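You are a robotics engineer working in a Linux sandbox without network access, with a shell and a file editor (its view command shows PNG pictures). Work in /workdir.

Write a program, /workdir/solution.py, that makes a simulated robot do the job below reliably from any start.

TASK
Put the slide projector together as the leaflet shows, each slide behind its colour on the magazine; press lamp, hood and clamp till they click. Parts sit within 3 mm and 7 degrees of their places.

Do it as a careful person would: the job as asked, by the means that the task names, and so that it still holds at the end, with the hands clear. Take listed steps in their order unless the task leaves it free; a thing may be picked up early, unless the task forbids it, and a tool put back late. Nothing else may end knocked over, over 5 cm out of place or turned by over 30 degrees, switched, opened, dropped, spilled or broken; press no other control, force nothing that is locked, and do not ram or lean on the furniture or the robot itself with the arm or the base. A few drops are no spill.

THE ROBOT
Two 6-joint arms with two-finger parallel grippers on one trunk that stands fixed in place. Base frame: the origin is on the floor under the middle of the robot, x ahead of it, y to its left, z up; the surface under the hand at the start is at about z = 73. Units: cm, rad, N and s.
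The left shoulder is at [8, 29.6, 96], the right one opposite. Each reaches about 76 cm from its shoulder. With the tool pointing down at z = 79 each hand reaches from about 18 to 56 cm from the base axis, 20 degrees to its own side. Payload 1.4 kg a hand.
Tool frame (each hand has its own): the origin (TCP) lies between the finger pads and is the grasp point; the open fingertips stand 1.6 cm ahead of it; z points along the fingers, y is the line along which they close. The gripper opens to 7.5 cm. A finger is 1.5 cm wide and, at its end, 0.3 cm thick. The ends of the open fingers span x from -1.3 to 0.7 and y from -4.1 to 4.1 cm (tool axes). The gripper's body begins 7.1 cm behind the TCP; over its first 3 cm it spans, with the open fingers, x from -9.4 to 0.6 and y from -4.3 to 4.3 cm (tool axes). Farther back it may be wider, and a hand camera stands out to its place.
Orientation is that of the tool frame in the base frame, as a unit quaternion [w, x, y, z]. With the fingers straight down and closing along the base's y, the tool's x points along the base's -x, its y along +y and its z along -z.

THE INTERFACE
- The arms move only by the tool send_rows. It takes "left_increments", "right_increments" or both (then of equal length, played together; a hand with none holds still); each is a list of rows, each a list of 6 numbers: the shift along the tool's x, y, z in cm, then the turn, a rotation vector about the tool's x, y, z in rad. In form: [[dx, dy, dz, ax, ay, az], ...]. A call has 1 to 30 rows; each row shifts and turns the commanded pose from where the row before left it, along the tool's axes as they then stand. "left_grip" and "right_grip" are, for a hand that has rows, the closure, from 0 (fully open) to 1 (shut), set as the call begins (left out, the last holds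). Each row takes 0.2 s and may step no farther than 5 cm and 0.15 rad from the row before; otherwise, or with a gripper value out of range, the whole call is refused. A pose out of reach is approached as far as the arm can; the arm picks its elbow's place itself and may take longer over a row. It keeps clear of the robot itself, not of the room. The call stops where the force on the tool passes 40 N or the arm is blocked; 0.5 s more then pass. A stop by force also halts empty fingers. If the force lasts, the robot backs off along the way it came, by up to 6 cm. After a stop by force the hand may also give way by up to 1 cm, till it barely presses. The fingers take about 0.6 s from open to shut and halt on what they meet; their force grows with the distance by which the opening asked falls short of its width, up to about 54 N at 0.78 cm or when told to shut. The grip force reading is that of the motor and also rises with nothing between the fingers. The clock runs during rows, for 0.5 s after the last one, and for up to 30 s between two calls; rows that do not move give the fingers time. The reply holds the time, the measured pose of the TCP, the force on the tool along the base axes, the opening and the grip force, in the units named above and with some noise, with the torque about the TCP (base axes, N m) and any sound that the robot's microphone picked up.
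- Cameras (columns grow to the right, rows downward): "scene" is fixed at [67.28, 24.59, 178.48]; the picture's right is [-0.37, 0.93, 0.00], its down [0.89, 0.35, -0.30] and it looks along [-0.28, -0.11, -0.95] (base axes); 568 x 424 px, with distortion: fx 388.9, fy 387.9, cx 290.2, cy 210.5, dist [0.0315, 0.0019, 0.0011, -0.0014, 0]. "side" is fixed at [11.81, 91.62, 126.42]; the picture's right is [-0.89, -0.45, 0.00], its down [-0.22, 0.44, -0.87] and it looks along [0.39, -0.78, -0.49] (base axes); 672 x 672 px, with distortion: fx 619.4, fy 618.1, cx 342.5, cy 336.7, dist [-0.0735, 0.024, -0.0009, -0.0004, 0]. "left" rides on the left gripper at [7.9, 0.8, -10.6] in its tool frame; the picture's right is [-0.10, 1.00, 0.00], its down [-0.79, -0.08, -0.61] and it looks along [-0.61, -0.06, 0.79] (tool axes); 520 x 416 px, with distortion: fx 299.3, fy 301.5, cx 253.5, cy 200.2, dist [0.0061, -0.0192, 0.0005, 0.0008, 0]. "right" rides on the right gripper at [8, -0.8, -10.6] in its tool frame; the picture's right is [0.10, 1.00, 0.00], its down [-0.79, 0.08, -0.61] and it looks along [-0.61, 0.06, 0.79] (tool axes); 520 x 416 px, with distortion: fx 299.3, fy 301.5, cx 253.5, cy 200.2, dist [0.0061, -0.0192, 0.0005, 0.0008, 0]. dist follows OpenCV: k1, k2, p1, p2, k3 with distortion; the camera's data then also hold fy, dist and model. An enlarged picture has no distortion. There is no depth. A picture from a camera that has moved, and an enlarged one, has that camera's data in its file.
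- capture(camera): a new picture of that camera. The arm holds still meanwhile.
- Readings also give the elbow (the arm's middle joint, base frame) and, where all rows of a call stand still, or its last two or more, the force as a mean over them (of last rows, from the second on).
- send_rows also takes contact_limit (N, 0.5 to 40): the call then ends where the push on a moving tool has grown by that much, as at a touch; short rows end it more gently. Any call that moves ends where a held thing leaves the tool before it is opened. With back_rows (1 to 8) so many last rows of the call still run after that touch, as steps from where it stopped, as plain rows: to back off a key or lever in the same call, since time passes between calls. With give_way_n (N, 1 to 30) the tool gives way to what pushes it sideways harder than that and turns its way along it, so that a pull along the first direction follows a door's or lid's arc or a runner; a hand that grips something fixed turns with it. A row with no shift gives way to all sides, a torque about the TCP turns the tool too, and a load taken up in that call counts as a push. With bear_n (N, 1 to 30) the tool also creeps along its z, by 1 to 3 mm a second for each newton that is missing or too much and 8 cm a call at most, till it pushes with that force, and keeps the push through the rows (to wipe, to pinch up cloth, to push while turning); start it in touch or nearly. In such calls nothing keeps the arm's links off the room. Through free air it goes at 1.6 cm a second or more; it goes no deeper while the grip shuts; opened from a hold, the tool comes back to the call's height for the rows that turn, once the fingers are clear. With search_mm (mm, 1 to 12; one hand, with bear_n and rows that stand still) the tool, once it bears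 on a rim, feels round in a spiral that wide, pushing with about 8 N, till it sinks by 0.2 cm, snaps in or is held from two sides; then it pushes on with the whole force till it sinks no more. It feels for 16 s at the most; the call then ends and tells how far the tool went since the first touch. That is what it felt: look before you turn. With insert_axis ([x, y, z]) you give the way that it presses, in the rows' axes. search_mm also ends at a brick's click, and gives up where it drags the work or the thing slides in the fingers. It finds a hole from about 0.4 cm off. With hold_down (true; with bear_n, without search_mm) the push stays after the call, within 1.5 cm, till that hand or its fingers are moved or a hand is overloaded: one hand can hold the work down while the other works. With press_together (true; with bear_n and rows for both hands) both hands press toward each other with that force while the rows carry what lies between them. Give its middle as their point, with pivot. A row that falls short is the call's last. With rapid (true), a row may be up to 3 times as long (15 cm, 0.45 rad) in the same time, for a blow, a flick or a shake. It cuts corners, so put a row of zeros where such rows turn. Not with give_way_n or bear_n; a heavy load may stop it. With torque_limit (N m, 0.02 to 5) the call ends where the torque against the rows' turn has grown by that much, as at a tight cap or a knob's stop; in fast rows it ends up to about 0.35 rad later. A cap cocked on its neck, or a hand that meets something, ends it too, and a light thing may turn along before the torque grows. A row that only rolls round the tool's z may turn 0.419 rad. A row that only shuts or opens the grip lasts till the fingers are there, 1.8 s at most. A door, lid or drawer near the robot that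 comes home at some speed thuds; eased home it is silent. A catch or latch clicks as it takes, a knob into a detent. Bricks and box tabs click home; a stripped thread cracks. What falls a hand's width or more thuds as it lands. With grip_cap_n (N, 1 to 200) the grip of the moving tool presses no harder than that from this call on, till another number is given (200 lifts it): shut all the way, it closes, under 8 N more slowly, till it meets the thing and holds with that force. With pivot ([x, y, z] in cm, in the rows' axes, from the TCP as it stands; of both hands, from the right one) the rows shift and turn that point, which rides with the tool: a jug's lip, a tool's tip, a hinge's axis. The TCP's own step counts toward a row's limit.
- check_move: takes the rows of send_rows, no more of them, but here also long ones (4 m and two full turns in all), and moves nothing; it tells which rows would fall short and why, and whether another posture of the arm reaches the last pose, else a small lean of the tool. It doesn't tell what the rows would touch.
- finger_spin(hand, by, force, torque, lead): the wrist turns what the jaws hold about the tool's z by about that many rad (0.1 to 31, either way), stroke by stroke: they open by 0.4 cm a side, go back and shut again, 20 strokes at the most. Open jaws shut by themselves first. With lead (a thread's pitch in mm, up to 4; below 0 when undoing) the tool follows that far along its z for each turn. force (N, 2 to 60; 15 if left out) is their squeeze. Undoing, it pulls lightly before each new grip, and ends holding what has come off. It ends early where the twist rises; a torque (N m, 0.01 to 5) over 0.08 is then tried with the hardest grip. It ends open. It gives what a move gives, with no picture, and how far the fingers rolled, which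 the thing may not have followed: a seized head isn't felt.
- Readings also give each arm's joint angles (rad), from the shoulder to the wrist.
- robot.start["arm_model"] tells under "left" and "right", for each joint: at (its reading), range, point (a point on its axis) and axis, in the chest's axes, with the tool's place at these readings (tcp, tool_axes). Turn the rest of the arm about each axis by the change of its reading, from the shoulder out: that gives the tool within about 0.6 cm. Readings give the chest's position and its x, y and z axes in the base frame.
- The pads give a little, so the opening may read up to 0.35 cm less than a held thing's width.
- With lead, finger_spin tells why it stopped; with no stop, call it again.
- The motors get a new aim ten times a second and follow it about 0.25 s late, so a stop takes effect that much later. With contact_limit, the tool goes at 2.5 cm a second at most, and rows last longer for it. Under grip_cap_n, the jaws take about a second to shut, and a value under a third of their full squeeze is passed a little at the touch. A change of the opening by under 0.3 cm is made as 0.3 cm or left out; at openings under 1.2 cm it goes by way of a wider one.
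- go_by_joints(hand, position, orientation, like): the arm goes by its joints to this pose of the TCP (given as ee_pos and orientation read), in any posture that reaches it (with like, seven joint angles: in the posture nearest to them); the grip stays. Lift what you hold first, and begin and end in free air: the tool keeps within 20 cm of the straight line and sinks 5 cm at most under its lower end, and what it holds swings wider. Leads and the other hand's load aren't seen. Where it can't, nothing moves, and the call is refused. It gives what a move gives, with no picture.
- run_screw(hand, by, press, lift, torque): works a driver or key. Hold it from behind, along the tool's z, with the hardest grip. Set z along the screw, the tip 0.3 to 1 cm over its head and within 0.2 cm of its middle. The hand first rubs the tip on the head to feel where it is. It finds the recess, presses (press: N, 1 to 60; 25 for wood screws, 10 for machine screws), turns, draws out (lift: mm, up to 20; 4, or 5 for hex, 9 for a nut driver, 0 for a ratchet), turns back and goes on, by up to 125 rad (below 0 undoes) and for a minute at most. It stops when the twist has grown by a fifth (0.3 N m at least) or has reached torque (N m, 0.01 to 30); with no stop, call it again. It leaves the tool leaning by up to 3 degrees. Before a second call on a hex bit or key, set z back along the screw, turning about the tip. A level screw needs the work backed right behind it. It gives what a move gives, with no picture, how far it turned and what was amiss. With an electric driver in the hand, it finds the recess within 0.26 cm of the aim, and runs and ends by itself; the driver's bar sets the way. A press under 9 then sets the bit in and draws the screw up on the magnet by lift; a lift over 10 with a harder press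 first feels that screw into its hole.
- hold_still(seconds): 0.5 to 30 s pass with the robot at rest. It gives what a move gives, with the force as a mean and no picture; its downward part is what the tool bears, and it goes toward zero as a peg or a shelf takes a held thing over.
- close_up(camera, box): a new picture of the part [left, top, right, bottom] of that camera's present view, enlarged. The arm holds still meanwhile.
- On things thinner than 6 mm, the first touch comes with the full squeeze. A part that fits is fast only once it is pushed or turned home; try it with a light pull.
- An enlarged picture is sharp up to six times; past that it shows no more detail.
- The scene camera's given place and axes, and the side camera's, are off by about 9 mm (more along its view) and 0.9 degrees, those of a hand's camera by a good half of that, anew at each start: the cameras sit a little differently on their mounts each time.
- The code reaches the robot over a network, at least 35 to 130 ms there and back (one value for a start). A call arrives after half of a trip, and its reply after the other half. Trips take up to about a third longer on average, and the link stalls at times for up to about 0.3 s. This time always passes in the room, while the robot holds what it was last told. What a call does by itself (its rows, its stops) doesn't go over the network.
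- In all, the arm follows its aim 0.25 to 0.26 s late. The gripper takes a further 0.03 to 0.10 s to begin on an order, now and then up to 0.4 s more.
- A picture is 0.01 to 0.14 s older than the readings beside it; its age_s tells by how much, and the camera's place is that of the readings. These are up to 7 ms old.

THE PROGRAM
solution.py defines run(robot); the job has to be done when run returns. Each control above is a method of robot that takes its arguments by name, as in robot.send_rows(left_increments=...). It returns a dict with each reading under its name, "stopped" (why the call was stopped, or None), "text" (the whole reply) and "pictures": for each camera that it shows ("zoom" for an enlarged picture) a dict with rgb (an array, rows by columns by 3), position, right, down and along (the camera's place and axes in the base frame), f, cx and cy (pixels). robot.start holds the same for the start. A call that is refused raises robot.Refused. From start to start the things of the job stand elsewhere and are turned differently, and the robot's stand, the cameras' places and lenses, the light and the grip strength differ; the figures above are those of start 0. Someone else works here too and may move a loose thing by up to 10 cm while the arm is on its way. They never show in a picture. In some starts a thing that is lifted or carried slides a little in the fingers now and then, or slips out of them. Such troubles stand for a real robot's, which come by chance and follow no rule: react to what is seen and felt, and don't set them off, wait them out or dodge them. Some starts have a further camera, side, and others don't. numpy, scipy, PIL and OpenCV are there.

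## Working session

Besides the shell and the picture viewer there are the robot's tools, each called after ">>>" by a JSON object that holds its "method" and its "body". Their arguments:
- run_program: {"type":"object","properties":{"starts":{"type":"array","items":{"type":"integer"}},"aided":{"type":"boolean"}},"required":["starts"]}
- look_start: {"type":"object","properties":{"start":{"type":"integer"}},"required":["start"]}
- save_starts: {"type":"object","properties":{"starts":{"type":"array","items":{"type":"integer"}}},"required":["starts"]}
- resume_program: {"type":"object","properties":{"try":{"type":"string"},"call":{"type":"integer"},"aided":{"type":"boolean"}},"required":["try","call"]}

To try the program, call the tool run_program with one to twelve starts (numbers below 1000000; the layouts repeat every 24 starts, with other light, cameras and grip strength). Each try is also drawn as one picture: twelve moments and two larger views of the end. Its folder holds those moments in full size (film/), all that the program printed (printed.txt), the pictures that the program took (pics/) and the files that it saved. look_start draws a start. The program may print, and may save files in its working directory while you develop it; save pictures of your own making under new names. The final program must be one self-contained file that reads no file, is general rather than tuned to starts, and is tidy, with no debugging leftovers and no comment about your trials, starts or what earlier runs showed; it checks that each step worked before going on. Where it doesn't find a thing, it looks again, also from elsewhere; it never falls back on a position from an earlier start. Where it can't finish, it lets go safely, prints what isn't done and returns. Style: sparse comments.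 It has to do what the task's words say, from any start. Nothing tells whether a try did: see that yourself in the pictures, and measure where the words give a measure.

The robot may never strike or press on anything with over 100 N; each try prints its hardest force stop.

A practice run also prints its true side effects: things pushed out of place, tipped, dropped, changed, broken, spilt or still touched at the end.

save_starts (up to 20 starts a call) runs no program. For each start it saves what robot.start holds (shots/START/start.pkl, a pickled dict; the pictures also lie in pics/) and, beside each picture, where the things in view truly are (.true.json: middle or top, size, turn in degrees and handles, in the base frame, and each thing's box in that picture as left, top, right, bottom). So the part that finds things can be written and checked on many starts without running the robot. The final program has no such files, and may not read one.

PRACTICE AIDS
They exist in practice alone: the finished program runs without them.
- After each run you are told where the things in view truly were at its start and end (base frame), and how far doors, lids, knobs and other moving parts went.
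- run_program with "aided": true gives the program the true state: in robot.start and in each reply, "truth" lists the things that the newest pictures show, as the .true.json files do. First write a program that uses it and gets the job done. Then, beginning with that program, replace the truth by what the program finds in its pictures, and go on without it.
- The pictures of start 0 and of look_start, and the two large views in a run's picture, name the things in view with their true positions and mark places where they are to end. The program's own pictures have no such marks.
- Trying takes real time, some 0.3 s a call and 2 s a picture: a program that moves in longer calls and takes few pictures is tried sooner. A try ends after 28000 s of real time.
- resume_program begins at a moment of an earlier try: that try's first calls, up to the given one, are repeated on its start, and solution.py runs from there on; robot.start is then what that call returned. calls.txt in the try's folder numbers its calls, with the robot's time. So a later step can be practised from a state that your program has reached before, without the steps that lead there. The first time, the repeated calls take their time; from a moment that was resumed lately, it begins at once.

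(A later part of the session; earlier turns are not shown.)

```bash
cd /workdir && cat src/job.py
```

```text
class Seat:
    """Where a part belongs on its holder, the heights over it at which to stop and look, and where to press it."""

    def __init__(self, holder, place, stops, catch=None):
        self.holder, self.pose, self.stops, self.catch = holder, shift(place), stops, catch


def plate_seat(slot_name):
    return Seat('projector', (SLOTS[slot_name][0], AXIS_Y, AXIS_Z), (2.5,))


SEATS = {
    'lamp': Seat('projector', (SOCKET_X, AXIS_Y, DECK), (1.9,), catch=(0, 0, 6.0)),
    'mirror': plate_seat('mirror'), 'condenser 1': plate_seat('rear'), 'condenser 2': plate_seat('front'), 'filter': plate_seat('filter'),
    'hood': Seat('projector', (HOOD_X, AXIS_Y, DECK), (6.6, 1.2), catch=(0, 0, 8.56)),
    'lens': Seat('projector', (CRADLE_X + LENS_OFFSET, AXIS_Y, AXIS_Z), (2.4,)),
    'clamp': Seat('projector', (CRADLE_X, AXIS_Y, 5.25), (2.6,), catch=(0, 0, 3.77)),
    'magazine': Seat('projector', (*WELL, DECK), (1.2,))}
UNDER_HOOD = list(SEATS)[:5]
WEIGHTS = {'hood': 1.3, 'lens': 1.0, 'magazine': 0.5, 'lamp': 0.3}
GRIP, TRIES = 30, 16
SEARCH = [(0, 0), (0, 0), *circle(0.13, n=4)[[0, 2, 1, 3]], *circle(0.25, n=6)[[1, 4, 2, 5, 0, 3]]]


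class Hands(Body):
    """Takes parts, sets them in and presses them home."""

    def __init__(self, robot):
        super().__init__(robot)
        self.failed, self.heeded = [], set()

    def post_witness(self, worker, point, poses):
        """Sets the other hand where its camera sees a point from the side; returns that arm if it could."""
        arm, world = self.other(worker), self.world
        busy = np.array([worker.skeleton(q) for q in [worker.q, *worker.solve(np.array(poses))[0]]])
        own = unit((point - apply(poses[-1], worker.mount[:3, 3])) * [1, 1, 0])
        scene = [(finger_model(round(worker.opening, 2)), poses[-1]), *world.scene([self.load(worker)])]
        targets = point + np.array(list(product((-1.5, 1.5), (-1.5, 1.5), (0, 1.5))))

        def cost(eye, T):
            if gap(arm.skeleton(arm.solve(T)[0]), busy) < 19:
                return np.inf
            return 3 * self.hidden(eye, targets, scene) + (unit((point - eye) * [1, 1, 0]) @ own) ** 2 + 0.5 * (apart(T, arm.pose)[0] > 12)

        T, least = self.vantage(arm, point, (28, 38, 50), (40, 55), cost)
        if self.sees(arm, point) and cost(arm.camera.pose[:3, 3], arm.pose) < least + 0.3:
            return arm
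        return arm if self.visit(arm, T, least) else None

    def heed(self, thing):
        """Raises, once for each, if the last view missed some large thing other than this one."""
        for other in set(self.world.missed) - self.heeded - {thing}:
            self.heeded.add(other)
            raise Trouble(f'the {other.name} is not where it was')

    def approach(self, thing, plan):
        """Brings a hand over a thing and plans again on what it sees there, shunning grasps that have failed."""
        grasps = grasps_of(thing.kind)
        bias = np.zeros((2, len(grasps.poses)))
        for name, a, T in self.failed:
            bias[a] += 1.5 * (name == thing.name) * (np.abs(grasps.poses - T)[:, :3] < [0.4, 0.4, 0.4, 1.0]).all((1, 2))
        move = plan(bias)
        for _ in range(3):
            arm = self.arms[move.a] if np.isfinite(move.cost) else None
            if arm:
                bias[move.a, move.g] -= 0.5
                self.hover(thing, move)
            if not any(f.good or (f.fair and (n or thing.parent)) for n, f in enumerate(islice(self.views_of(thing), 2))):
                raise Lost(thing)
            move = plan(bias)
            if np.isfinite(move.cost) and self.arms[move.a] is arm:
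                return move
            if not np.isfinite(move.cost) and not arm:
                break
        raise Trouble(f'there is no way to take the {thing.name}')

    def hover(self, thing, move):
        """Brings a hand to the top of its way down to a grasp; returns that way."""
        arm, (T, opening) = self.arms[move.a], move.first.tool(move.a, move.g)
        way = self.clear_above(arm, raised(T, BACK_OFF * way_out(T)), opening)[::-1]
        self.failed.append((thing.name, move.a, move.first.grasps.poses[move.g]))
        distance, angle = apart(arm.pose, way[0])
        if distance > 2 or angle > 0.15:
            self.travel(arm, way[0], max(opening, 4.0))
        self.failed.pop()
        return way

    def close_on(self, thing, move, force):
        """Goes down on a thing and shuts the fingers; returns the tool's pose in the thing's frame."""
        arm, station = self.arms[move.a], move.first
        (T, opening), width = station.tool(move.a, move.g), station.grasps.widths[move.g]
        way, skew, before = way_out(T), station.skews[station.best[move.a, move.g]], thing.pose
        down = self.hover(thing, move)
        self.failed.append((thing.name, move.a, station.grasps.poses[move.g]))
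        self.move(arm, [*down, raised(T, 2.8 * way)], steady=True, opening=opening)
        result = self.inspect(arm, thing)
        if result.count > 60 and result.support < 0.25:
            raise Lost(thing)
        self.heed(thing)
        change = thing.pose @ inv(before)
        if thing.kind in ROUND:
            change = shift(thing.centre) @ frame(Rot.align_vectors(*[P[:3, :3] @ ROUND[thing.kind] for P in (thing.pose, before)])[0].as_matrix()) @ shift(-apply(before, thing.model.centre))
        if apart(change @ T, T)[0] > 1.2:
            raise Shifted(f'the {thing.name} has moved')
        T = change @ T
        self.move(arm, [raised(T, 2.2 * way), T], 0.4, steady=True, lag=0.6)
        if apart(arm.pose, T)[0] > 0.22:
            self.move(arm, [T], steady=True, lag=0.6)
        if apart(arm.pose, T)[0] > 0.45:
            raise Trouble(f'the fingers met something at the {thing.name}')
        if (apply(T, HULL)[:, 2] - self.world.level(T[:3, 3])).min() < 0.15:
            self.feel(arm, raised(T, -0.3 * EZ))
        self.grip(arm, 0, grip_cap_n=force)
        for _ in range(3):
            if skew and arm.opening > width + 0.1:
                self.grip(arm, min(arm.opening + 0.6, 7.5))
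                self.grip(arm, 0)
        if not -0.5 < arm.opening - width < (1.5 if skew else 0.04 if thing.parent and width < 1 else 0.3) or arm.opening < 0.5 * width:
            self.grip(arm, min(max(opening, arm.opening + 0.6), 7.5))
            raise Trouble(f'the fingers did not close on the {thing.name}')
        self.failed.pop()
        off = inv(arm.pose) @ T
        return station.grasps.poses[move.g] @ inv(shift(off[0, 3], 0, off[2, 3]) @ turn(EY, rotvec(off)[1]))

    def pick(self, thing, move):
        """Takes and lifts a part; tells whether it lies square in the fingers."""
        arm, skew = self.arms[move.a], move.first.skews[move.first.best[move.a, move.g]]
        grasp, holder = self.close_on(thing, move, GRIP), thing.parent
        pose, excess = arm.pose @ inv(grasp), max(arm.opening + 0.05 - move.first.grasps.widths[move.g], 0)
        tips, rest = apply(arm.pose, [0, 0, 0.7]), np.clip(excess / 2.2, 0, abs(skew))
        pose = shift(tips) @ turn(EZ, -np.sign(skew) * rest) @ shift(-tips) @ pose
        cov = both(arm.pose) @ spread([0.1, 0.03, 0.1], [1.2, 2, 1.2]) @ both(arm.pose).T + spread([0.3, 0.3, 0.1], [2, 2, 2 + 30 * rest]) * bool(skew)
        self.world.put(thing.name, pose, carry(tips, pose[:3, 3]) @ cov @ carry(tips, pose[:3, 3]).T, arm)
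        arm.width, arm.aim, start = arm.opening, bent(arm, arm.aim, -WEIGHTS.get(thing.kind, 0) * EZ), arm.pose
        self.move(arm, [raised(start, 2.2 * EZ)], 0.8)
        if holder and holder not in self.heeded:
            result = self.world.measure(self.look(arm, thing.centre, 9), arm.camera, holder)
            if result.count > 100 and result.support < 0.25:
                self.heeded.add(holder)
                self.move(arm, [start], 0.4)
                self.open_and_leave(arm, thing, holder)
                raise Trouble(f'the {thing.name} takes the {holder.name} along')
        self.move(arm, self.clear_above(arm, arm.pose, arm.opening))
        return excess < 0.3

    def set_in(self, arm, thing, move, slack):
        """Lowers a held part into a station under the eye of both cameras, feeling about if it meets a rim."""
        world, station, holder = self.world, move.second, move.second.holder
        pose = station.poses[station.best[move.a, move.g]]
        relative = inv(holder.pose) @ pose if holder else pose
        target = lambda: holder.pose @ relative if holder else relative
        tool = lambda height, aside=(0, 0): raised(target(), [*aside, height]) @ inv(thing.local)
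        height = lambda: thing.pose[2, 3] - target()[2, 3]
        stage = self.clear_above(arm, tool(station.stops[0] + 1), arm.opening)
        self.travel(arm, stage[-1])
        witness = self.post_witness(arm, apply(target(), thing.model.centre) + station.stops[-1] * EZ, stage[::-1] + [tool(0)])

        def watch():
            since = world.looks
            for eye in (arm, witness) if witness else (arm,):
                self.inspect(eye, thing, (thing.centre + apply(target(), thing.model.centre)) / 2)
                if eye is arm:
                    self.heed(thing)
            if holder and max(t.seen for t in (holder, *world.riders(holder.parent or holder))) <= since:
                raise Trouble(f'the {holder.name} is not where it was')
            if clearance(tool(0), hand_at(arm.opening), TIGHT - 0.2, world.scene([thing]))[0] < 0 or arm.solve(tool(0))[1] < 0:
                raise Shifted(f'the {thing.name} has slid in the fingers')
            if not holder and clearance(raised(target(), 0.7 * EZ), thing.model.skin(0.8), 0.25, world.scene([thing]))[0] < 0:
                raise Shifted(f'the place for the {thing.name} is no longer free')

        def sink(rim, floor, aside):
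            step = np.clip(arm.read[2, 3] - pushing(arm, arm.pose, -4 * EZ)[2, 3], 0.9, 1.5)
            while True:
                self.feel(arm, tool(max(rim - step, floor - 0.5), aside))
                if floor + slack < height() > rim - step + 0.4:
                    self.bear(arm, tool(height(), aside), 5.0)
                if height() < floor + slack or height() > rim - 0.25:
                    return height() < floor + slack
                rim = height()

        watch()
        self.move(arm, self.clear_above(arm, tool(station.stops[0] + 1), arm.opening)[::-1], 2.0)
        for stop, floor in zip(station.stops, [*station.stops[1:], 0]):
            for aside in SEARCH if holder else SEARCH[:1]:
                self.move(arm, [raised(arm.pose, max(stop - height(), 0) * EZ), tool(stop, aside)], 0.8, steady=True)
                watch()
                for _ in range(3):
                    if np.linalg.norm((thing.pose @ inv(thing.local) - tool(stop, aside))[:2, 3]) > (0.09 if holder else 0.3):
                        self.move(arm, [tool(stop, aside)], steady=True)
                if sink(stop - 0.5, floor, aside) or not holder:
                    break
            else:
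                raise Misfit(f'the {thing.name} does not go in')
        return target()

    def open_and_leave(self, arm, thing=None, holder=None):
        arm.aim = bent(arm, arm.aim, WEIGHTS.get(thing and thing.kind, 0) * EZ)
        self.relax(arm)
        self.grip(arm, min(arm.opening + 0.1 + 2 * DROP_GAP, 7.5))
        if thing:
            lever = carry(thing.centre, thing.pose[:3, 3])
            self.world.hand_over(thing, holder, lever @ spread(0.1, 2) @ lever.T)
        T = raised(arm.pose, BACK_OFF * way_out(arm.pose))
        self.feel(arm, raised(arm.pose, 1.8 * way_out(arm.pose)))
        self.move(arm, self.clear_above(arm, T, arm.opening))

    def press(self, thing, catch):
        """Presses a part home with shut fingertips, harder and harder and at last rocking it; tells whether it clicked."""
        point = lambda: apply(thing.pose, catch)
        tips, choices = np.array([(x, y, 1.5) for x in (-0.5, 0.7) for y in (-0.3, 0.3)]), []
        for arm, tilt, roll in product(self.arms, np.radians(np.arange(0, 53, 7.5)), np.radians(np.arange(-105, 106, 15))):
            R = leaning(self.heading(arm, point()), tilt) @ rot(EZ, roll)
            depth = tips @ R[2]
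            tip = R @ np.average(tips, 0, np.exp(-(depth - depth.min()) / 0.15))
            choices.append((arm, frame(R, -np.array([*tip[:2], depth.min()])), 2 * tilt + 0.01 * gap(arm.pose[:3, 3], point())))
        cost = np.array([ease(arm, raised(T, point())[None], 3)[0] + extra for arm, T, extra in choices])
        cost[clearance(np.array([raised(T, point() + 0.3 * EZ) for _, T, _ in choices]), hand_at(0), ROOM, self.world.scene([thing])) <= 0] = np.inf
        if not np.isfinite(cost.min()):
            raise Trouble(f'there is no way to press the {thing.name}')
        arm, T, _ = choices[cost.argmin()]
        tool, clicks = lambda height: raised(T, point() + height * EZ), self.clicks
        self.travel(arm, self.clear_above(arm, tool(2), 3.0)[-1], 3.0)
        self.inspect(arm, thing)
        self.move(arm, [tool(2), tool(0.6)], steady=True, opening=0)
        self.inspect(arm, thing)
        self.move(arm, [tool(0.5)], steady=True)
        with suppress(Trouble):
            self.feel(arm, tool(-0.4))
            for force in range(6, 45, 4):
                if self.clicks == clicks and arm.force[2] < 32:
                    here, sways = tool(arm.pose[2, 3] - tool(0)[2, 3]), circle(0.12 * force, n=4)[[0, 2, 1, 3]] if force > 24 else []
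                    self.send(arm, paced([arm.aim, *[pushing(arm, here, [x, y, -force]) for x, y in (*sways, (0, 0))]], 0.6 + 0.2 * len(sways)))
        self.relax(arm)
        self.move(arm, [tool(1.5), *self.clear_above(arm, tool(3), 3.0)], opening=3.0)
        return self.clicks > clicks

    def withdraw(self, arm):
        """Takes a hand up and out of whatever it is near."""
        with suppress(Trouble):
            if self.room(arm, [arm.pose], arm.opening)[0] < SAFE:
                way = 2.5 * EZ if self.load(arm) else BACK_OFF * way_out(arm.pose)
                self.relax(arm)
                self.move(arm, self.clear_above(arm, arm.true(within_reach(arm, raised(arm.pose, way))), arm.opening), 0.8)


class Job(Hands):
    """Works through the leaflet's steps, checking each."""

    def __init__(self, robot):
        super().__init__(robot)
        self.seats, self.done, self.clicked = dict(SEATS), [], set()
        self.pulls, self.firm = 0, True

    def survey(self):
        self.world.take_stock(self.overview(), self.done)

    def locate(self, name):
        world = self.world
        if name not in world.things:
            self.survey()
        if name not in world.things and not self.search(name, world.last_seen.get(name, np.array([50, 0, TOP]))):
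            raise Stuck(f'the {name} is nowhere to be seen')
        return world[name]

    def goal(self, thing):
        seat = self.seats[thing.name]
        holder = self.world[seat.holder]
        poses = [holder.pose @ seat.pose @ S for S in ALIKE[thing.kind]]
        if thing.kind in ('mirror', 'filter', *LABELS):
            extra = [0.5 * (S[0, 0] < 0) + 3 * (S[2, 2] < 0.5) * (thing.pose[2, 2] > 0.9) for S in ALIKE[thing.kind]]
        else:
            extra = [0.1 * apart(T, thing.pose)[1] for T in poses]
        return Station(thing.kind, poses, DROP_GAP, extra, holder, seat.stops)

    def bring_near(self):
        """Pulls the projector by its gate to where the hands can work on it."""
        world, projector = self.world, self.world['projector']
        step = plan_pull(world, self.done) if self.pulls < 4 else None
        if step is None or not np.isfinite(plan_haul(world, step, 0).cost):
            return
        self.pulls += 1
        end = projector.pose[:3, 3] + step
        move = self.approach(projector, lambda bias: plan_haul(world, step, bias))
        if np.linalg.norm(projector.pose[:3, 3] + step - end) > 1:
            return
        arm = self.arms[move.a]
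        self.close_on(projector, move, 50)
        start, force = arm.pose, 10.0
        with suppress(Trouble):
            self.send(arm, paced([arm.aim, *[pushing(arm, raised(start, s * step), force * unit(step)) for s in np.linspace(0, 1, 6)]], 0.7))
            while (rest := (step - (arm.pose - start)[:3, 3]) @ unit(step)) > 0.8 and force < 32 and -arm.force @ unit(step) < 22:
                force += np.clip(2.5 * rest, 1.5, 5)
                self.send(arm, paced([arm.aim, pushing(arm, raised(start, step), force * unit(step))], 0.7))
        projector.local = raised(projector.pose, (arm.pose - start)[:3, 3] * [1, 1, 0])
        world.filter.loosen(projector, spread([0.6, 0.6, 0], [0, 0, 4]))
        self.open_and_leave(arm)
        if sum(f.good for f in islice(self.views_of(projector), 2)) < 2:
            self.survey()

    def deliver(self, thing):
        """Takes a held part to its seat, or to a rest from which it can be taken better."""
        arm, seat, goal = thing.parent, self.seats[thing.name], self.goal(thing)
        self.inspect(arm, thing)
        move = plan_place(self.world, thing, goal, self.firm)
        if not np.isfinite(move.cost):
            raise Stuck(f'there is no way to put the {thing.name} down')
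        clicks = self.clicks
        pose = self.set_in(arm, thing, move, 0.7 if seat.catch and move.second is goal else 0.3)
        self.open_and_leave(arm, thing, move.second.holder)
        if move.second.holder:
            lever = carry(apply(pose, thing.model.centre), pose[:3, 3])
            play = spread([0.06, 0.06, 0.2 if seat.catch else 0.06], 1.5) if move.second is goal else spread([0.2, 0.2, 0.06], 5)
            self.world.put(thing.name, pose, lever @ play @ lever.T, move.second.holder)
        if self.clicks > clicks and move.second is goal:
            self.clicked.add(thing.name)

    def misfit(self, thing):
        """How far a part is from its seat: sideways and upward in cm, and in angle."""
        seat = self.seats[thing.name]
        goal = self.world[seat.holder].pose @ seat.pose
        off = thing.centre - apply(goal, thing.model.centre)
        angle = min(apart(thing.pose, goal @ S)[1] for S in ALIKE[thing.kind])
        if thing.kind in ROUND:
            angle = np.arccos(np.clip((thing.pose[:3, :3] @ ROUND[thing.kind]) @ goal[:3, :3] @ ROUND[thing.kind], -1, 1))
        return np.array([np.linalg.norm(off[:2]), off[2], np.degrees(angle)])

    def in_seat(self, thing, proud):
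        """Looks at a part until two views show it in its seat, or all the views there are have been tried."""
        within = lambda: (self.misfit(thing) < [0.3, 0.3 + proud, 7]).all()
        if self.misfit(thing)[0] > 1.0:
            return False
        fits = []
        for result in self.views_of(thing):
            fits.append(result)
            if sum(f.fair for f in fits) >= 2 - (len(fits) > 2) and within():
                return True
        if not any(f.fair for f in fits):
            raise Lost(thing)
        return within()

    def secure(self, thing):
        """Tells whether a part sits as it should, pressing it home if it has a catch."""
        catch = self.seats[thing.name].catch
        if catch and thing.name not in self.clicked:
            if not self.in_seat(thing, 0.6):
                return False
            if not any(self.press(thing, catch) for _ in range(2)):
                return False
            self.clicked.add(thing.name)
        return self.in_seat(thing, 0)

    def advance(self, name):
        """One step toward seating a part; true once it has been seen in its seat."""
        thing = self.locate(name)
        if not isinstance(thing.parent, Arm):
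            if self.secure(thing):
                return True
            self.bring_near()
            thing = self.locate(name)
            move = self.approach(thing, lambda bias: plan_pick(self.world, thing, self.goal(thing), bias))
            self.clicked.discard(name)
            self.firm = self.pick(thing, move)
        self.deliver(thing)
        return False

    def persist(self, step, failure, tries=TRIES):
        """Repeats a step until it reports success, recovering from what goes wrong."""
        self.heeded.clear()
        for _ in range(tries):
            try:
                if step():
                    return
            except Trouble as trouble:
                print(trouble)
                self.recover(trouble)
        raise Stuck(failure)

    def fit_part(self, name):
        self.persist(lambda: self.advance(name), f'the {name} could not be fitted')
        self.done.append(name)

    def recover(self, trouble):
        for arm in self.arms:
            self.withdraw(arm)
        if isinstance(trouble, Lost) and trouble.thing.name != 'projector':
            self.world.forget(trouble.thing)
            self.world.refuted.append((trouble.thing.name, trouble.thing.centre))
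        elif isinstance(trouble, (Misfit, NoWay)) and any(map(self.load, self.arms)):
            self.firm = False
        elif not isinstance(trouble, Shifted):
            with suppress(Trouble):
                self.survey()

    def read_labels(self):
        """Gives each slide the slot behind the label of its colour."""
        magazine, costs = self.world['magazine'], np.zeros((len(SLIDE_SLOTS), len(LABELS)))
        spots = lambda xs, z: apply(magazine.pose, [[(x + d, -2.85, z + d) for d in (-0.2, 0, 0.2)] for x in xs])
        expected = np.array([SHADES[PAINTS[c]] - SHADES[PAINTS['beige']] for c in LABELS])
        eyes, read = [], np.zeros(len(SLIDE_SLOTS), bool)
        for _ in range(4):
            labels, scene = spots(SLIDE_SLOTS, 1.6), self.world.scene()
            cost = lambda eye, T: 4 * (unit(eye - labels[3, 1]) @ magazine.pose[:3, 1]) + 4 * self.hidden(eye, labels[:, 1], scene) + sum(gap(eye, e) < 10 for e in eyes)
            if not (arm := self.go_and_see(labels[3, 1], (22, 32, 45), (35, 50, 60), cost)):
                continue
            view = self.look(arm, labels[3, 1], 8)
            eyes.append(view.eye)
            if self.world.observe(view, arm.camera, magazine).good:
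                colour = lambda P: np.median(shades(sample(view.rgb, view.project(P))), -2)
                seen = colour(spots(SLIDE_SLOTS, 1.6)) - colour(apply(magazine.pose, [(x, -2.85, 1.6) for x in SLIDE_SLOTS[1:] - 0.75]))
                clear = np.array([not self.hidden(view.eye, P, self.world.scene(hands=True)) for P in spots(SLIDE_SLOTS, 1.6)])
                costs += clear[:, None] * np.linalg.norm((seen[:, None] - expected) * [0.5, 1, 1], axis=2)
                read |= clear
            slots, colours = linear_sum_assignment(costs)
            if read.all() and (colours == costs.argmin(1)).all():
                break
        if read.sum() < len(read) - 1:
            raise Trouble('the labels are not all in sight')
        self.seats |= {LABELS[c]: Seat('magazine', (SLIDE_SLOTS[k], 0, 2.875), (2.7,)) for k, c in zip(slots, colours)}
        return True

    def assemble(self):
        self.locate('projector')
        for arm in self.arms:
            with suppress(Trouble):
                self.get_bearings(arm)
        for name in SEATS:
            self.fit_part(name)
        self.persist(self.read_labels, 'the labels cannot be read', 4)
        for name in list(self.seats)[len(SEATS):]:
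            self.fit_part(name)
        for name in list(self.seats)[len(UNDER_HOOD):]:
            self.done.remove(name)
            self.fit_part(name)

    def finish(self):
        """Puts down whatever is still held and takes the hands away."""
        for arm in self.arms:
            if thing := self.load(arm):
                with suppress(Trouble):
                    move = plan_rest(self.world, thing)
                    if np.isfinite(move.cost):
                        self.set_in(arm, thing, move, 0.3)
                with suppress(Trouble):
                    drop = apply(thing.pose, thing.model.points)[:, 2].min() - self.world.level(thing.centre)
                    self.move(arm, [raised(arm.pose, -max(drop, 0.1) * EZ)], 0.5, contact_limit=8)
                with suppress(Trouble):
                    self.open_and_leave(arm, thing)
            self.withdraw(arm)
            with suppress(Trouble):
                self.park(arm)


def run(robot):
    job = Job(robot)
    try:
        job.assemble()
    except (Stuck, Trouble) as reason:
        print(reason)
    finally:
        job.finish()
        left = [name for name in (*SEATS, *LABELS) if name not in job.done]
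        print('Not done: ' + ', '.join(left) if left else 'The projector is put together.')
```

```bash
cd /workdir && cat src/act.py
```

```text
SIGHT = np.radians(29)
SAFE, CEILING = 1.4, TOP + 10.5
STICK = np.array([3.5, 6, -8, 4, 2.5, 2.5]) / 1000
STIFFNESS = np.array([80, 80, 80, 20, 10, 10]) * 100.0


class Trouble(Exception):
    """A step went otherwise than planned."""


class NoWay(Trouble):
    """An arm cannot get to a pose."""


class Misfit(Trouble):
    """A part does not go in as it is held."""


class Shifted(Trouble):
    """A part has been seen elsewhere than the plan took it to be."""


class Lost(Trouble):
    def __init__(self, thing):
        super().__init__(f'the {thing.name} is not where it was')
        self.thing = thing


class Stuck(Exception):
    """The job cannot go on."""


def between(A, B, share):
    return frame(A[:3, :3] @ rot(rotvec(A[:3, :3].T @ B[:3, :3]), share), A[:3, 3] + share * (B[:3, 3] - A[:3, 3]))


def apart(A, B):
    d = difference(A, B)
    return np.linalg.norm(d[:3]), np.linalg.norm(d[3:])


def paced(poses, speed):
    """Evenly spaced poses along a chain, closer at both ends."""
    lengths = np.array([max(d, 28 * a) for d, a in map(apart, poses, poses[1:])]) + 1e-6
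    marks, total = np.concatenate([[0], np.cumsum(lengths)]), lengths.sum()
    out, at = [], 0.0
    while at < total - 1e-9:
        at = min(at + min(speed, 0.8 + 0.5 * at, 0.5 + 0.4 * (total - at)), total)
        k = min(np.searchsorted(marks, at), len(lengths)) - 1
        out.append(between(poses[k], poses[k + 1], (at - marks[k]) / lengths[k]))
    return out


def shaken(arm, aims, sizes):
    """Aims with a slight wobble that keeps the joints from sticking."""
    phase = np.pi / 2 * (np.arange(len(aims))[:, None] + [0.5, 1.5, 1.5, 1.5, 0.5, 0.5])
    wobble = np.sign(np.sin(phase)) * STICK * np.reshape(sizes, (-1, 1))
    return [arm.kin.forward(q) for q in arm.kin.solve(np.array(aims))[0] + wobble]


def bent(arm, reading, force):
    """Where a force on the tool takes the soft joints."""
    q = arm.kin.solve(reading)[0]
    axes, points, _ = arm.axes(q)
    return arm.kin.forward(q + np.cross(axes, reading[:3, 3] - points) @ force / STIFFNESS)


def pushing(arm, T, force):
    """The aim that makes a tool which is held at a pose push with a given force."""
    return bent(arm, arm.reading(T), force)


def leaning(yaw, tilt=0.0):
    """Fingers pointing down, then leant toward a heading, with the camera behind them."""
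    return rot(EZ, yaw) @ rot(EY, -tilt) @ DOWN


def aimed(arm, point, yaw, zenith, distance):
    R = leaning(yaw, zenith - SIGHT)
    return frame(R, point - R @ (arm.mount[:3, 3] + distance * np.array([-np.sin(SIGHT), 0, np.cos(SIGHT)])))


def within_reach(arm, T):
    for _ in range(4):
        q, spare, _ = arm.solve(T)
        if spare < 0.5:
            T = raised(T, (0.55 - spare) * 1.2 * unit(arm.kin.base - apply(T, arm.kin.wrist)) * [1, 1, 0])
    return np.clip(arm.solve(T)[0], arm.kin.range[:, 0] + 0.03, arm.kin.range[:, 1] - 0.03)


def gap(A, B):
    return np.linalg.norm(A.reshape(-1, 1, 3) - B.reshape(-1, 3), axis=-1).min()


class Body:
    """Moves the arms clear of all that is known, and looks through the cameras."""

    def __init__(self, robot):
        self.robot, self.world = robot, World(robot.start)
        self.arms, self.clicks, self.barred = self.world.arms, 0, []

    def call(self, name, **arguments):
        try:
            reply = getattr(self.robot, name)(**arguments)
        except self.robot.Refused as refusal:
            raise Trouble(f'a move was refused: {refusal}') from refusal
        for arm in self.arms:
            self.world.follow(arm, arm.take(reply))
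        self.clicks += bool(re.search(r'heard:.*(snap|click)', reply['text']))
        return reply

    def send(self, arm, aims, opening=None, **options):
        """Commands poses, one a row, and keeps track of the last."""
        if opening is not None:
            options[arm.side + '_grip'] = float(np.clip(1 - opening / 7.5, 0, 1))
        for k in range(0, len(aims), 30):
            chain = [arm.aim, *aims[k:k + 30]]
            rows = [[*S[:3, 3].tolist(), *rotvec(S).tolist()] for S in (inv(A) @ B for A, B in zip(chain, chain[1:]))]
            reply = self.call('send_rows', **{arm.side + '_increments': rows}, **options)
            arm.aim, stopped, short = chain[-1], reply['stopped'], 'out of reach' in reply['text']
            if stopped or short:
                arm.aim, arm.rests = arm.read, 0
            if (load := self.load(arm)) and opening is None and arm.opening < 0.6 * arm.width:
                self.world.forget(load)
                raise Trouble(f'the {load.name} slipped out of the fingers')
            if stopped:
                raise Trouble(f'the {arm.side} arm was stopped: {stopped}')
            if short:
                self.barred.append(aims[-1][:3, 3])
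                raise NoWay(f'the {arm.side} arm fell short')

    def grip(self, arm, opening, **options):
        self.send(arm, [arm.aim] * 2, opening, **options)

    def move(self, arm, poses, speed=1.5, steady=False, lag=3.0, **options):
        """Moves through free air; a steady move ends in a dying wobble, and learns how far the tool rests off its aim, up to lag."""
        aims = paced([arm.aim, *map(arm.reading, poses)], speed)
        if steady:
            aims += shaken(arm, aims[-1:] * 13, [*np.linspace(1.9, 0.7, 12), 0])
        self.send(arm, aims, **options)
        off = apart(arm.aim, arm.read)[0]
        if steady and off < lag:
            arm.rests = 1 + arm.rests * (off < 0.6)
            arm.aim = between(arm.aim, arm.read, max(1 / arm.rests, 0.3))
        elif off > 2.0:
            self.relax(arm)
            arm.aim, arm.rests = arm.read, 0
            raise Trouble(f'the {arm.side} arm was held up')

    def feel(self, arm, T):
        """Moves slowly, wobbling, toward a pose that may lie beyond a touch."""
        aims = paced([arm.aim, arm.reading(T)], 0.18)
        self.send(arm, shaken(arm, aims + aims[-1:] * 4, [1.1] * len(aims) + [1.1, 1.1, 0.8, 0]))

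    def bear(self, arm, T, force):
        """Pushes straight down, wobbling, so that a bevel can draw a part in."""
        aims = paced([arm.aim, pushing(arm, T, -force * EZ)], 0.3)
        self.send(arm, shaken(arm, aims + aims[-1:] * 8, [1.3] * (len(aims) + 6) + [0.8, 0]))

    def relax(self, arm):
        self.send(arm, paced([arm.aim, arm.read], 1.5))

    def load(self, arm):
        return next((t for t in self.world.things.values() if t.parent is arm), None)

    def outline(self, arm, opening):
        """Points on a hand and its load, with the room that each needs."""
        load, points, room = self.load(arm), hand_at(opening), np.minimum(ROOM, 0.7)
        skin = apply(load.local, load.model.skin(0.8)) if load else np.zeros((0, 3))
        return np.vstack([points, skin]), np.concatenate([room, np.zeros(len(skin))])

    def room(self, arm, poses, opening):
        return clearance(np.array(poses), *self.outline(arm, opening), self.world.scene([self.load(arm)]), NEAR)

    def clear_above(self, arm, T, opening):
        """Poses from T up to where there is room enough to travel."""
        poses = [arm.true(within_reach(arm, raised(T, h * EZ))) if h else T for h in np.arange(0, 17, 1.5)]
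        low = np.array([apply(P, self.outline(arm, opening)[0])[:, 2].min() for P in poses])
        return poses[:np.argmax(np.minimum(self.room(arm, poses, opening), SAFE + 0.2) + 0.1 * np.minimum(low, CEILING)) + 1]

    def route(self, arm, end, opening):
        """Joint angles along the lowest arch to a pose that leaves room all the way."""
        q0, q1 = arm.q, arm.solve(end)[0]
        count = int(max(np.abs(q1 - q0).max() / 0.08, apart(arm.pose, end)[0] / 2)) + 2
        line = [arm.true(q) for q in np.linspace(q0, q1, count)]
        low, high = sorted((line[0][2, 3], line[-1][2, 3]))
        ends, best = self.room(arm, [line[0], line[-1]], opening), None
        for level in (low, high, *(high + np.array([2, 4, 7, 10, 14, 20]))):
            heights = lambda T: np.arange(T[2, 3], level, 1.5)
            poses = [(line[0], z) for z in heights(line[0])] + [(T, max(T[2, 3], level)) for T in line] + [(line[-1], z) for z in heights(line[-1])[::-1]]
            way = [within_reach(arm, raised(T, (z - T[2, 3]) * EZ)) for T, z in poses]
            room = self.room(arm, [arm.true(q) for q in way], opening)
            short = (np.minimum(SAFE, np.minimum(*[e + 0.3 * np.arange(len(way))[::s] for e, s in zip(ends - 0.25, (1, -1))])) - room).max()
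            if best is None or short < best[0]:
                best = short, way
            if short <= 0:
                break
        if best[0] > SAFE - 0.3:
            raise NoWay(f'the {arm.side} arm has no free way')
        return best[1]

    def other(self, arm):
        return self.arms[arm is self.arms[0]]

    def travel(self, arm, end, opening=None):
        width = arm.opening if opening is None else opening
        way, other = self.route(arm, end, max(width, arm.opening)), self.other(arm)
        if gap(np.array([arm.skeleton(q) for q in way[::2] + way[-1:]]), other.skeleton(other.q)) < 16:
            self.park(other)
        self.move(arm, [*map(arm.true, way[1:-1]), end], 2.5 if self.load(arm) else 3.9, opening=opening)

    def park(self, arm):
        side = np.sign(arm.kin.base[1])
        T = frame(leaning(0), [42, 33 * side, 90]) if self.load(arm) else frame(leaning(1.3 * side, 0.25), [14, 60 * side, 101])
        if apart(arm.pose, T)[0] > 6:
            self.move(arm, [arm.true(q) for q in self.route(arm, T, arm.opening)[1:]], 3.9)

    def visit(self, arm, T, cost):
        """Takes an empty hand to a vantage; tells whether it got there."""
        with suppress(NoWay):
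            if np.isfinite(cost):
                self.travel(arm, T, 7.5)
                return True
        return False

    def picture(self, arm, box):
        picture = self.robot.close_up(camera=arm.side, box=[int(v) for v in box])['pictures']['zoom']
        self.world.follow(arm, pose_of(picture) @ inv(arm.mount))
        return View(picture, arm.camera.pose)

    def look(self, arm, point, radius):
        """A picture by a hand's camera that takes in a ball about a point."""
        lens, Q = arm.lens, apply(inv(arm.camera.pose), point)
        half = lens['size'] / 2 * np.clip(2 * radius * lens['f'] / Q[2] / lens['size'][1], 0.2, 0.8)
        middle = np.clip(Q[:2] / Q[2] * lens['f'] + [lens['cx'], lens['cy']], half, lens['size'] * [1, 0.81] - half)
        return self.picture(arm, [*(middle - half), *(middle + half)])

    def sees(self, arm, point):
        Q = apply(inv(arm.camera.pose), point)
        return 8 < Q[2] < 70 and abs(Q[0]) < 0.65 * Q[2] and -0.45 < Q[1] / Q[2] < 0.35

    def vantage(self, arm, point, distances, zeniths, extra):
        """The handiest pose from which a hand's camera sees a point, and its cost."""
        yaws = self.heading(arm, point) + np.radians(np.arange(-90, 91, 15))
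        T = np.array([aimed(arm, point, *way) for way in product(yaws, np.radians(zeniths), distances)])
        cost = ease(arm, T, 0) + 0.01 * np.linalg.norm(T[:, :3, 3] - arm.pose[:3, 3], axis=1)
        cost += sum(2.0 * (np.linalg.norm(T[:, :3, 3] - P, axis=1) < 8) for P in self.barred)
        k = np.flatnonzero(np.isfinite(cost))
        if len(k):
            cost[k] += np.where(self.room(arm, T[k], 7.5) > SAFE, [extra(apply(P, arm.mount[:3, 3]), P) for P in T[k]], np.inf)
        return T[cost.argmin()], cost.min()

    def go_and_see(self, *wishes):
        """Sends the empty hand with the best vantage there; returns its arm if it arrives."""
        T, cost, arm = min(((*self.vantage(arm, *wishes), arm) for arm in self.arms if not self.load(arm)), key=lambda choice: choice[1])
        return arm if self.visit(arm, T, cost) else None

    def heading(self, arm, point):
        x, y = (point - arm.kin.base)[:2]
        return np.arctan2(y, x)

    def overview(self):
        """The whole table in one sharp picture from the camera overhead."""
        for arm in self.arms:
            self.park(arm)
        wide = self.robot.capture(camera='scene')['pictures']['scene']
        view = View(wide, self.world.overhead.pose)
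        table = np.array([[x, y, TOP + 1] for x in np.arange(24, 86, 2.0) for y in np.arange(-58, 72, 2.0)])
        uv = view.project(table)
        uv = uv[view.holds(uv, 0)]
        size = (view.size * view.f / np.median(view.depth(table)) / 9.5).astype(int)
        spaced = lambda values, k: np.clip(np.linspace(values.min(), values.max() - size[k], int(np.ptp(values) / (size[k] - 3)) + 1), 0, view.size[k] - size[k]).astype(int)
        corners = [(x, y) for y in spaced(uv[:, 1], 1) for x in spaced(uv[(uv[:, 1] >= y) & (uv[:, 1] <= y + size[1]), 0], 0)]
        tiles = [self.robot.close_up(camera='scene', box=[*map(int, c), *map(int, c + size)])['pictures']['zoom'] for c in corners]
        return Survey(View(stitch(wide, tiles), view.pose))

    def find_fingers(self, arm):
        """Learns how the camera sits on the hand from the open fingers."""
        world, view = self.world, self.picture(arm, np.tile(arm.lens['size'], 2) * [0.25, 0.31, 0.73, 0.79])
        result = fit(view, finger_model(round(arm.opening, 2)), arm.pose, 2 * world.filter.doubt(world.seen_from(arm.camera, arm)) + BLUR)
        if result.support > 0.45:
            world.absorb(view, arm.camera, arm, result)
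        return result.support > 0.45

    def get_bearings(self, arm):
        """Learns the errors of an arm from views of the projector and of the tray on its side."""
        world, known = self.world, self.find_fingers(arm)
        trays = sorted((t for t in world.things.values() if 'tray' in t.name), key=lambda t: np.linalg.norm(t.centre - arm.kin.base))
        for thing, swing in [(world['projector'], 0), (world['projector'], 60), *[(tray, -45) for tray in trays[:1]]]:
            wish = self.heading(arm, thing.centre) - np.sign(arm.kin.base[1]) * np.radians(swing)
            T, cost = self.vantage(arm, thing.centre, [33], (30, 40, 50), lambda eye, T: 2 * abs(wrap(np.arctan2(-T[1, 0], -T[0, 0]) - wish)))
            if self.visit(arm, T, cost):
                known = known or self.find_fingers(arm)
                world.observe(self.look(arm, thing.centre, 16), arm.camera)

    def inspect(self, arm, thing, point=None):
        view = self.look(arm, thing.centre if point is None else point, min(thing.model.radius, 11) + 3.5)
        return self.world.observe(view, arm.camera, thing)

    def hidden(self, eye, targets, scene):
        return (cast(eye, unit(targets - eye), scene)[0] < np.linalg.norm(targets - eye, axis=1) - 0.7).mean()

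    def views_of(self, thing):
        """Fits of a thing, first from where the hands are, then from other sides."""
        eyes = []
        for arm in sorted(self.arms, key=lambda arm: np.linalg.norm(arm.pose[:3, 3] - thing.centre)):
            if self.sees(arm, thing.centre):
                eyes.append(arm.camera.pose[:3, 3])
                yield self.inspect(arm, thing)
        for _ in range(3):
            targets, scene = apply(thing.pose, thing.model.skin(2.0)), self.world.scene([thing])
            cost = lambda eye, T: 3 * self.hidden(eye, targets, scene) + sum(max(unit(eye - thing.centre) @ unit(e - thing.centre), 0) ** 6 for e in eyes)
            if arm := self.go_and_see(thing.centre, (22, 32, 45), (20, 35, 50), cost):
                eyes.append(arm.camera.pose[:3, 3])
                yield self.inspect(arm, thing)

    def search(self, name, hint):
        """Looks for a thing with the hands' cameras, beginning near a hint."""
        spots = [np.array([x, y, TOP]) for x in (34, 50, 66) for y in range(-40, 61, 20)]
        for point in [np.array([*hint[:2], TOP])] * 2 + sorted(spots, key=lambda P: np.linalg.norm(P - hint)):
            fresh = lambda eye, T: 2 * (gap(eye, np.array([arm.camera.pose[:3, 3] for arm in self.arms])) < 15)
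            if arm := self.go_and_see(point, (30, 38), (10, 25, 40), fresh):
                view = self.look(arm, point, 16)
                self.world.observe(view, arm.camera)
                survey = Survey(view)
                for model, pose in self.world.scene(hands=True):
                    if not any(model is MODELS[tray] for tray in ('optics tray', 'slide tray')):
                        survey.take(model, pose, 0 if model is MODELS['projector'] else -1)
                if self.world.discover(survey, arm.camera, name, 0.45):
                    return True
        return False
```

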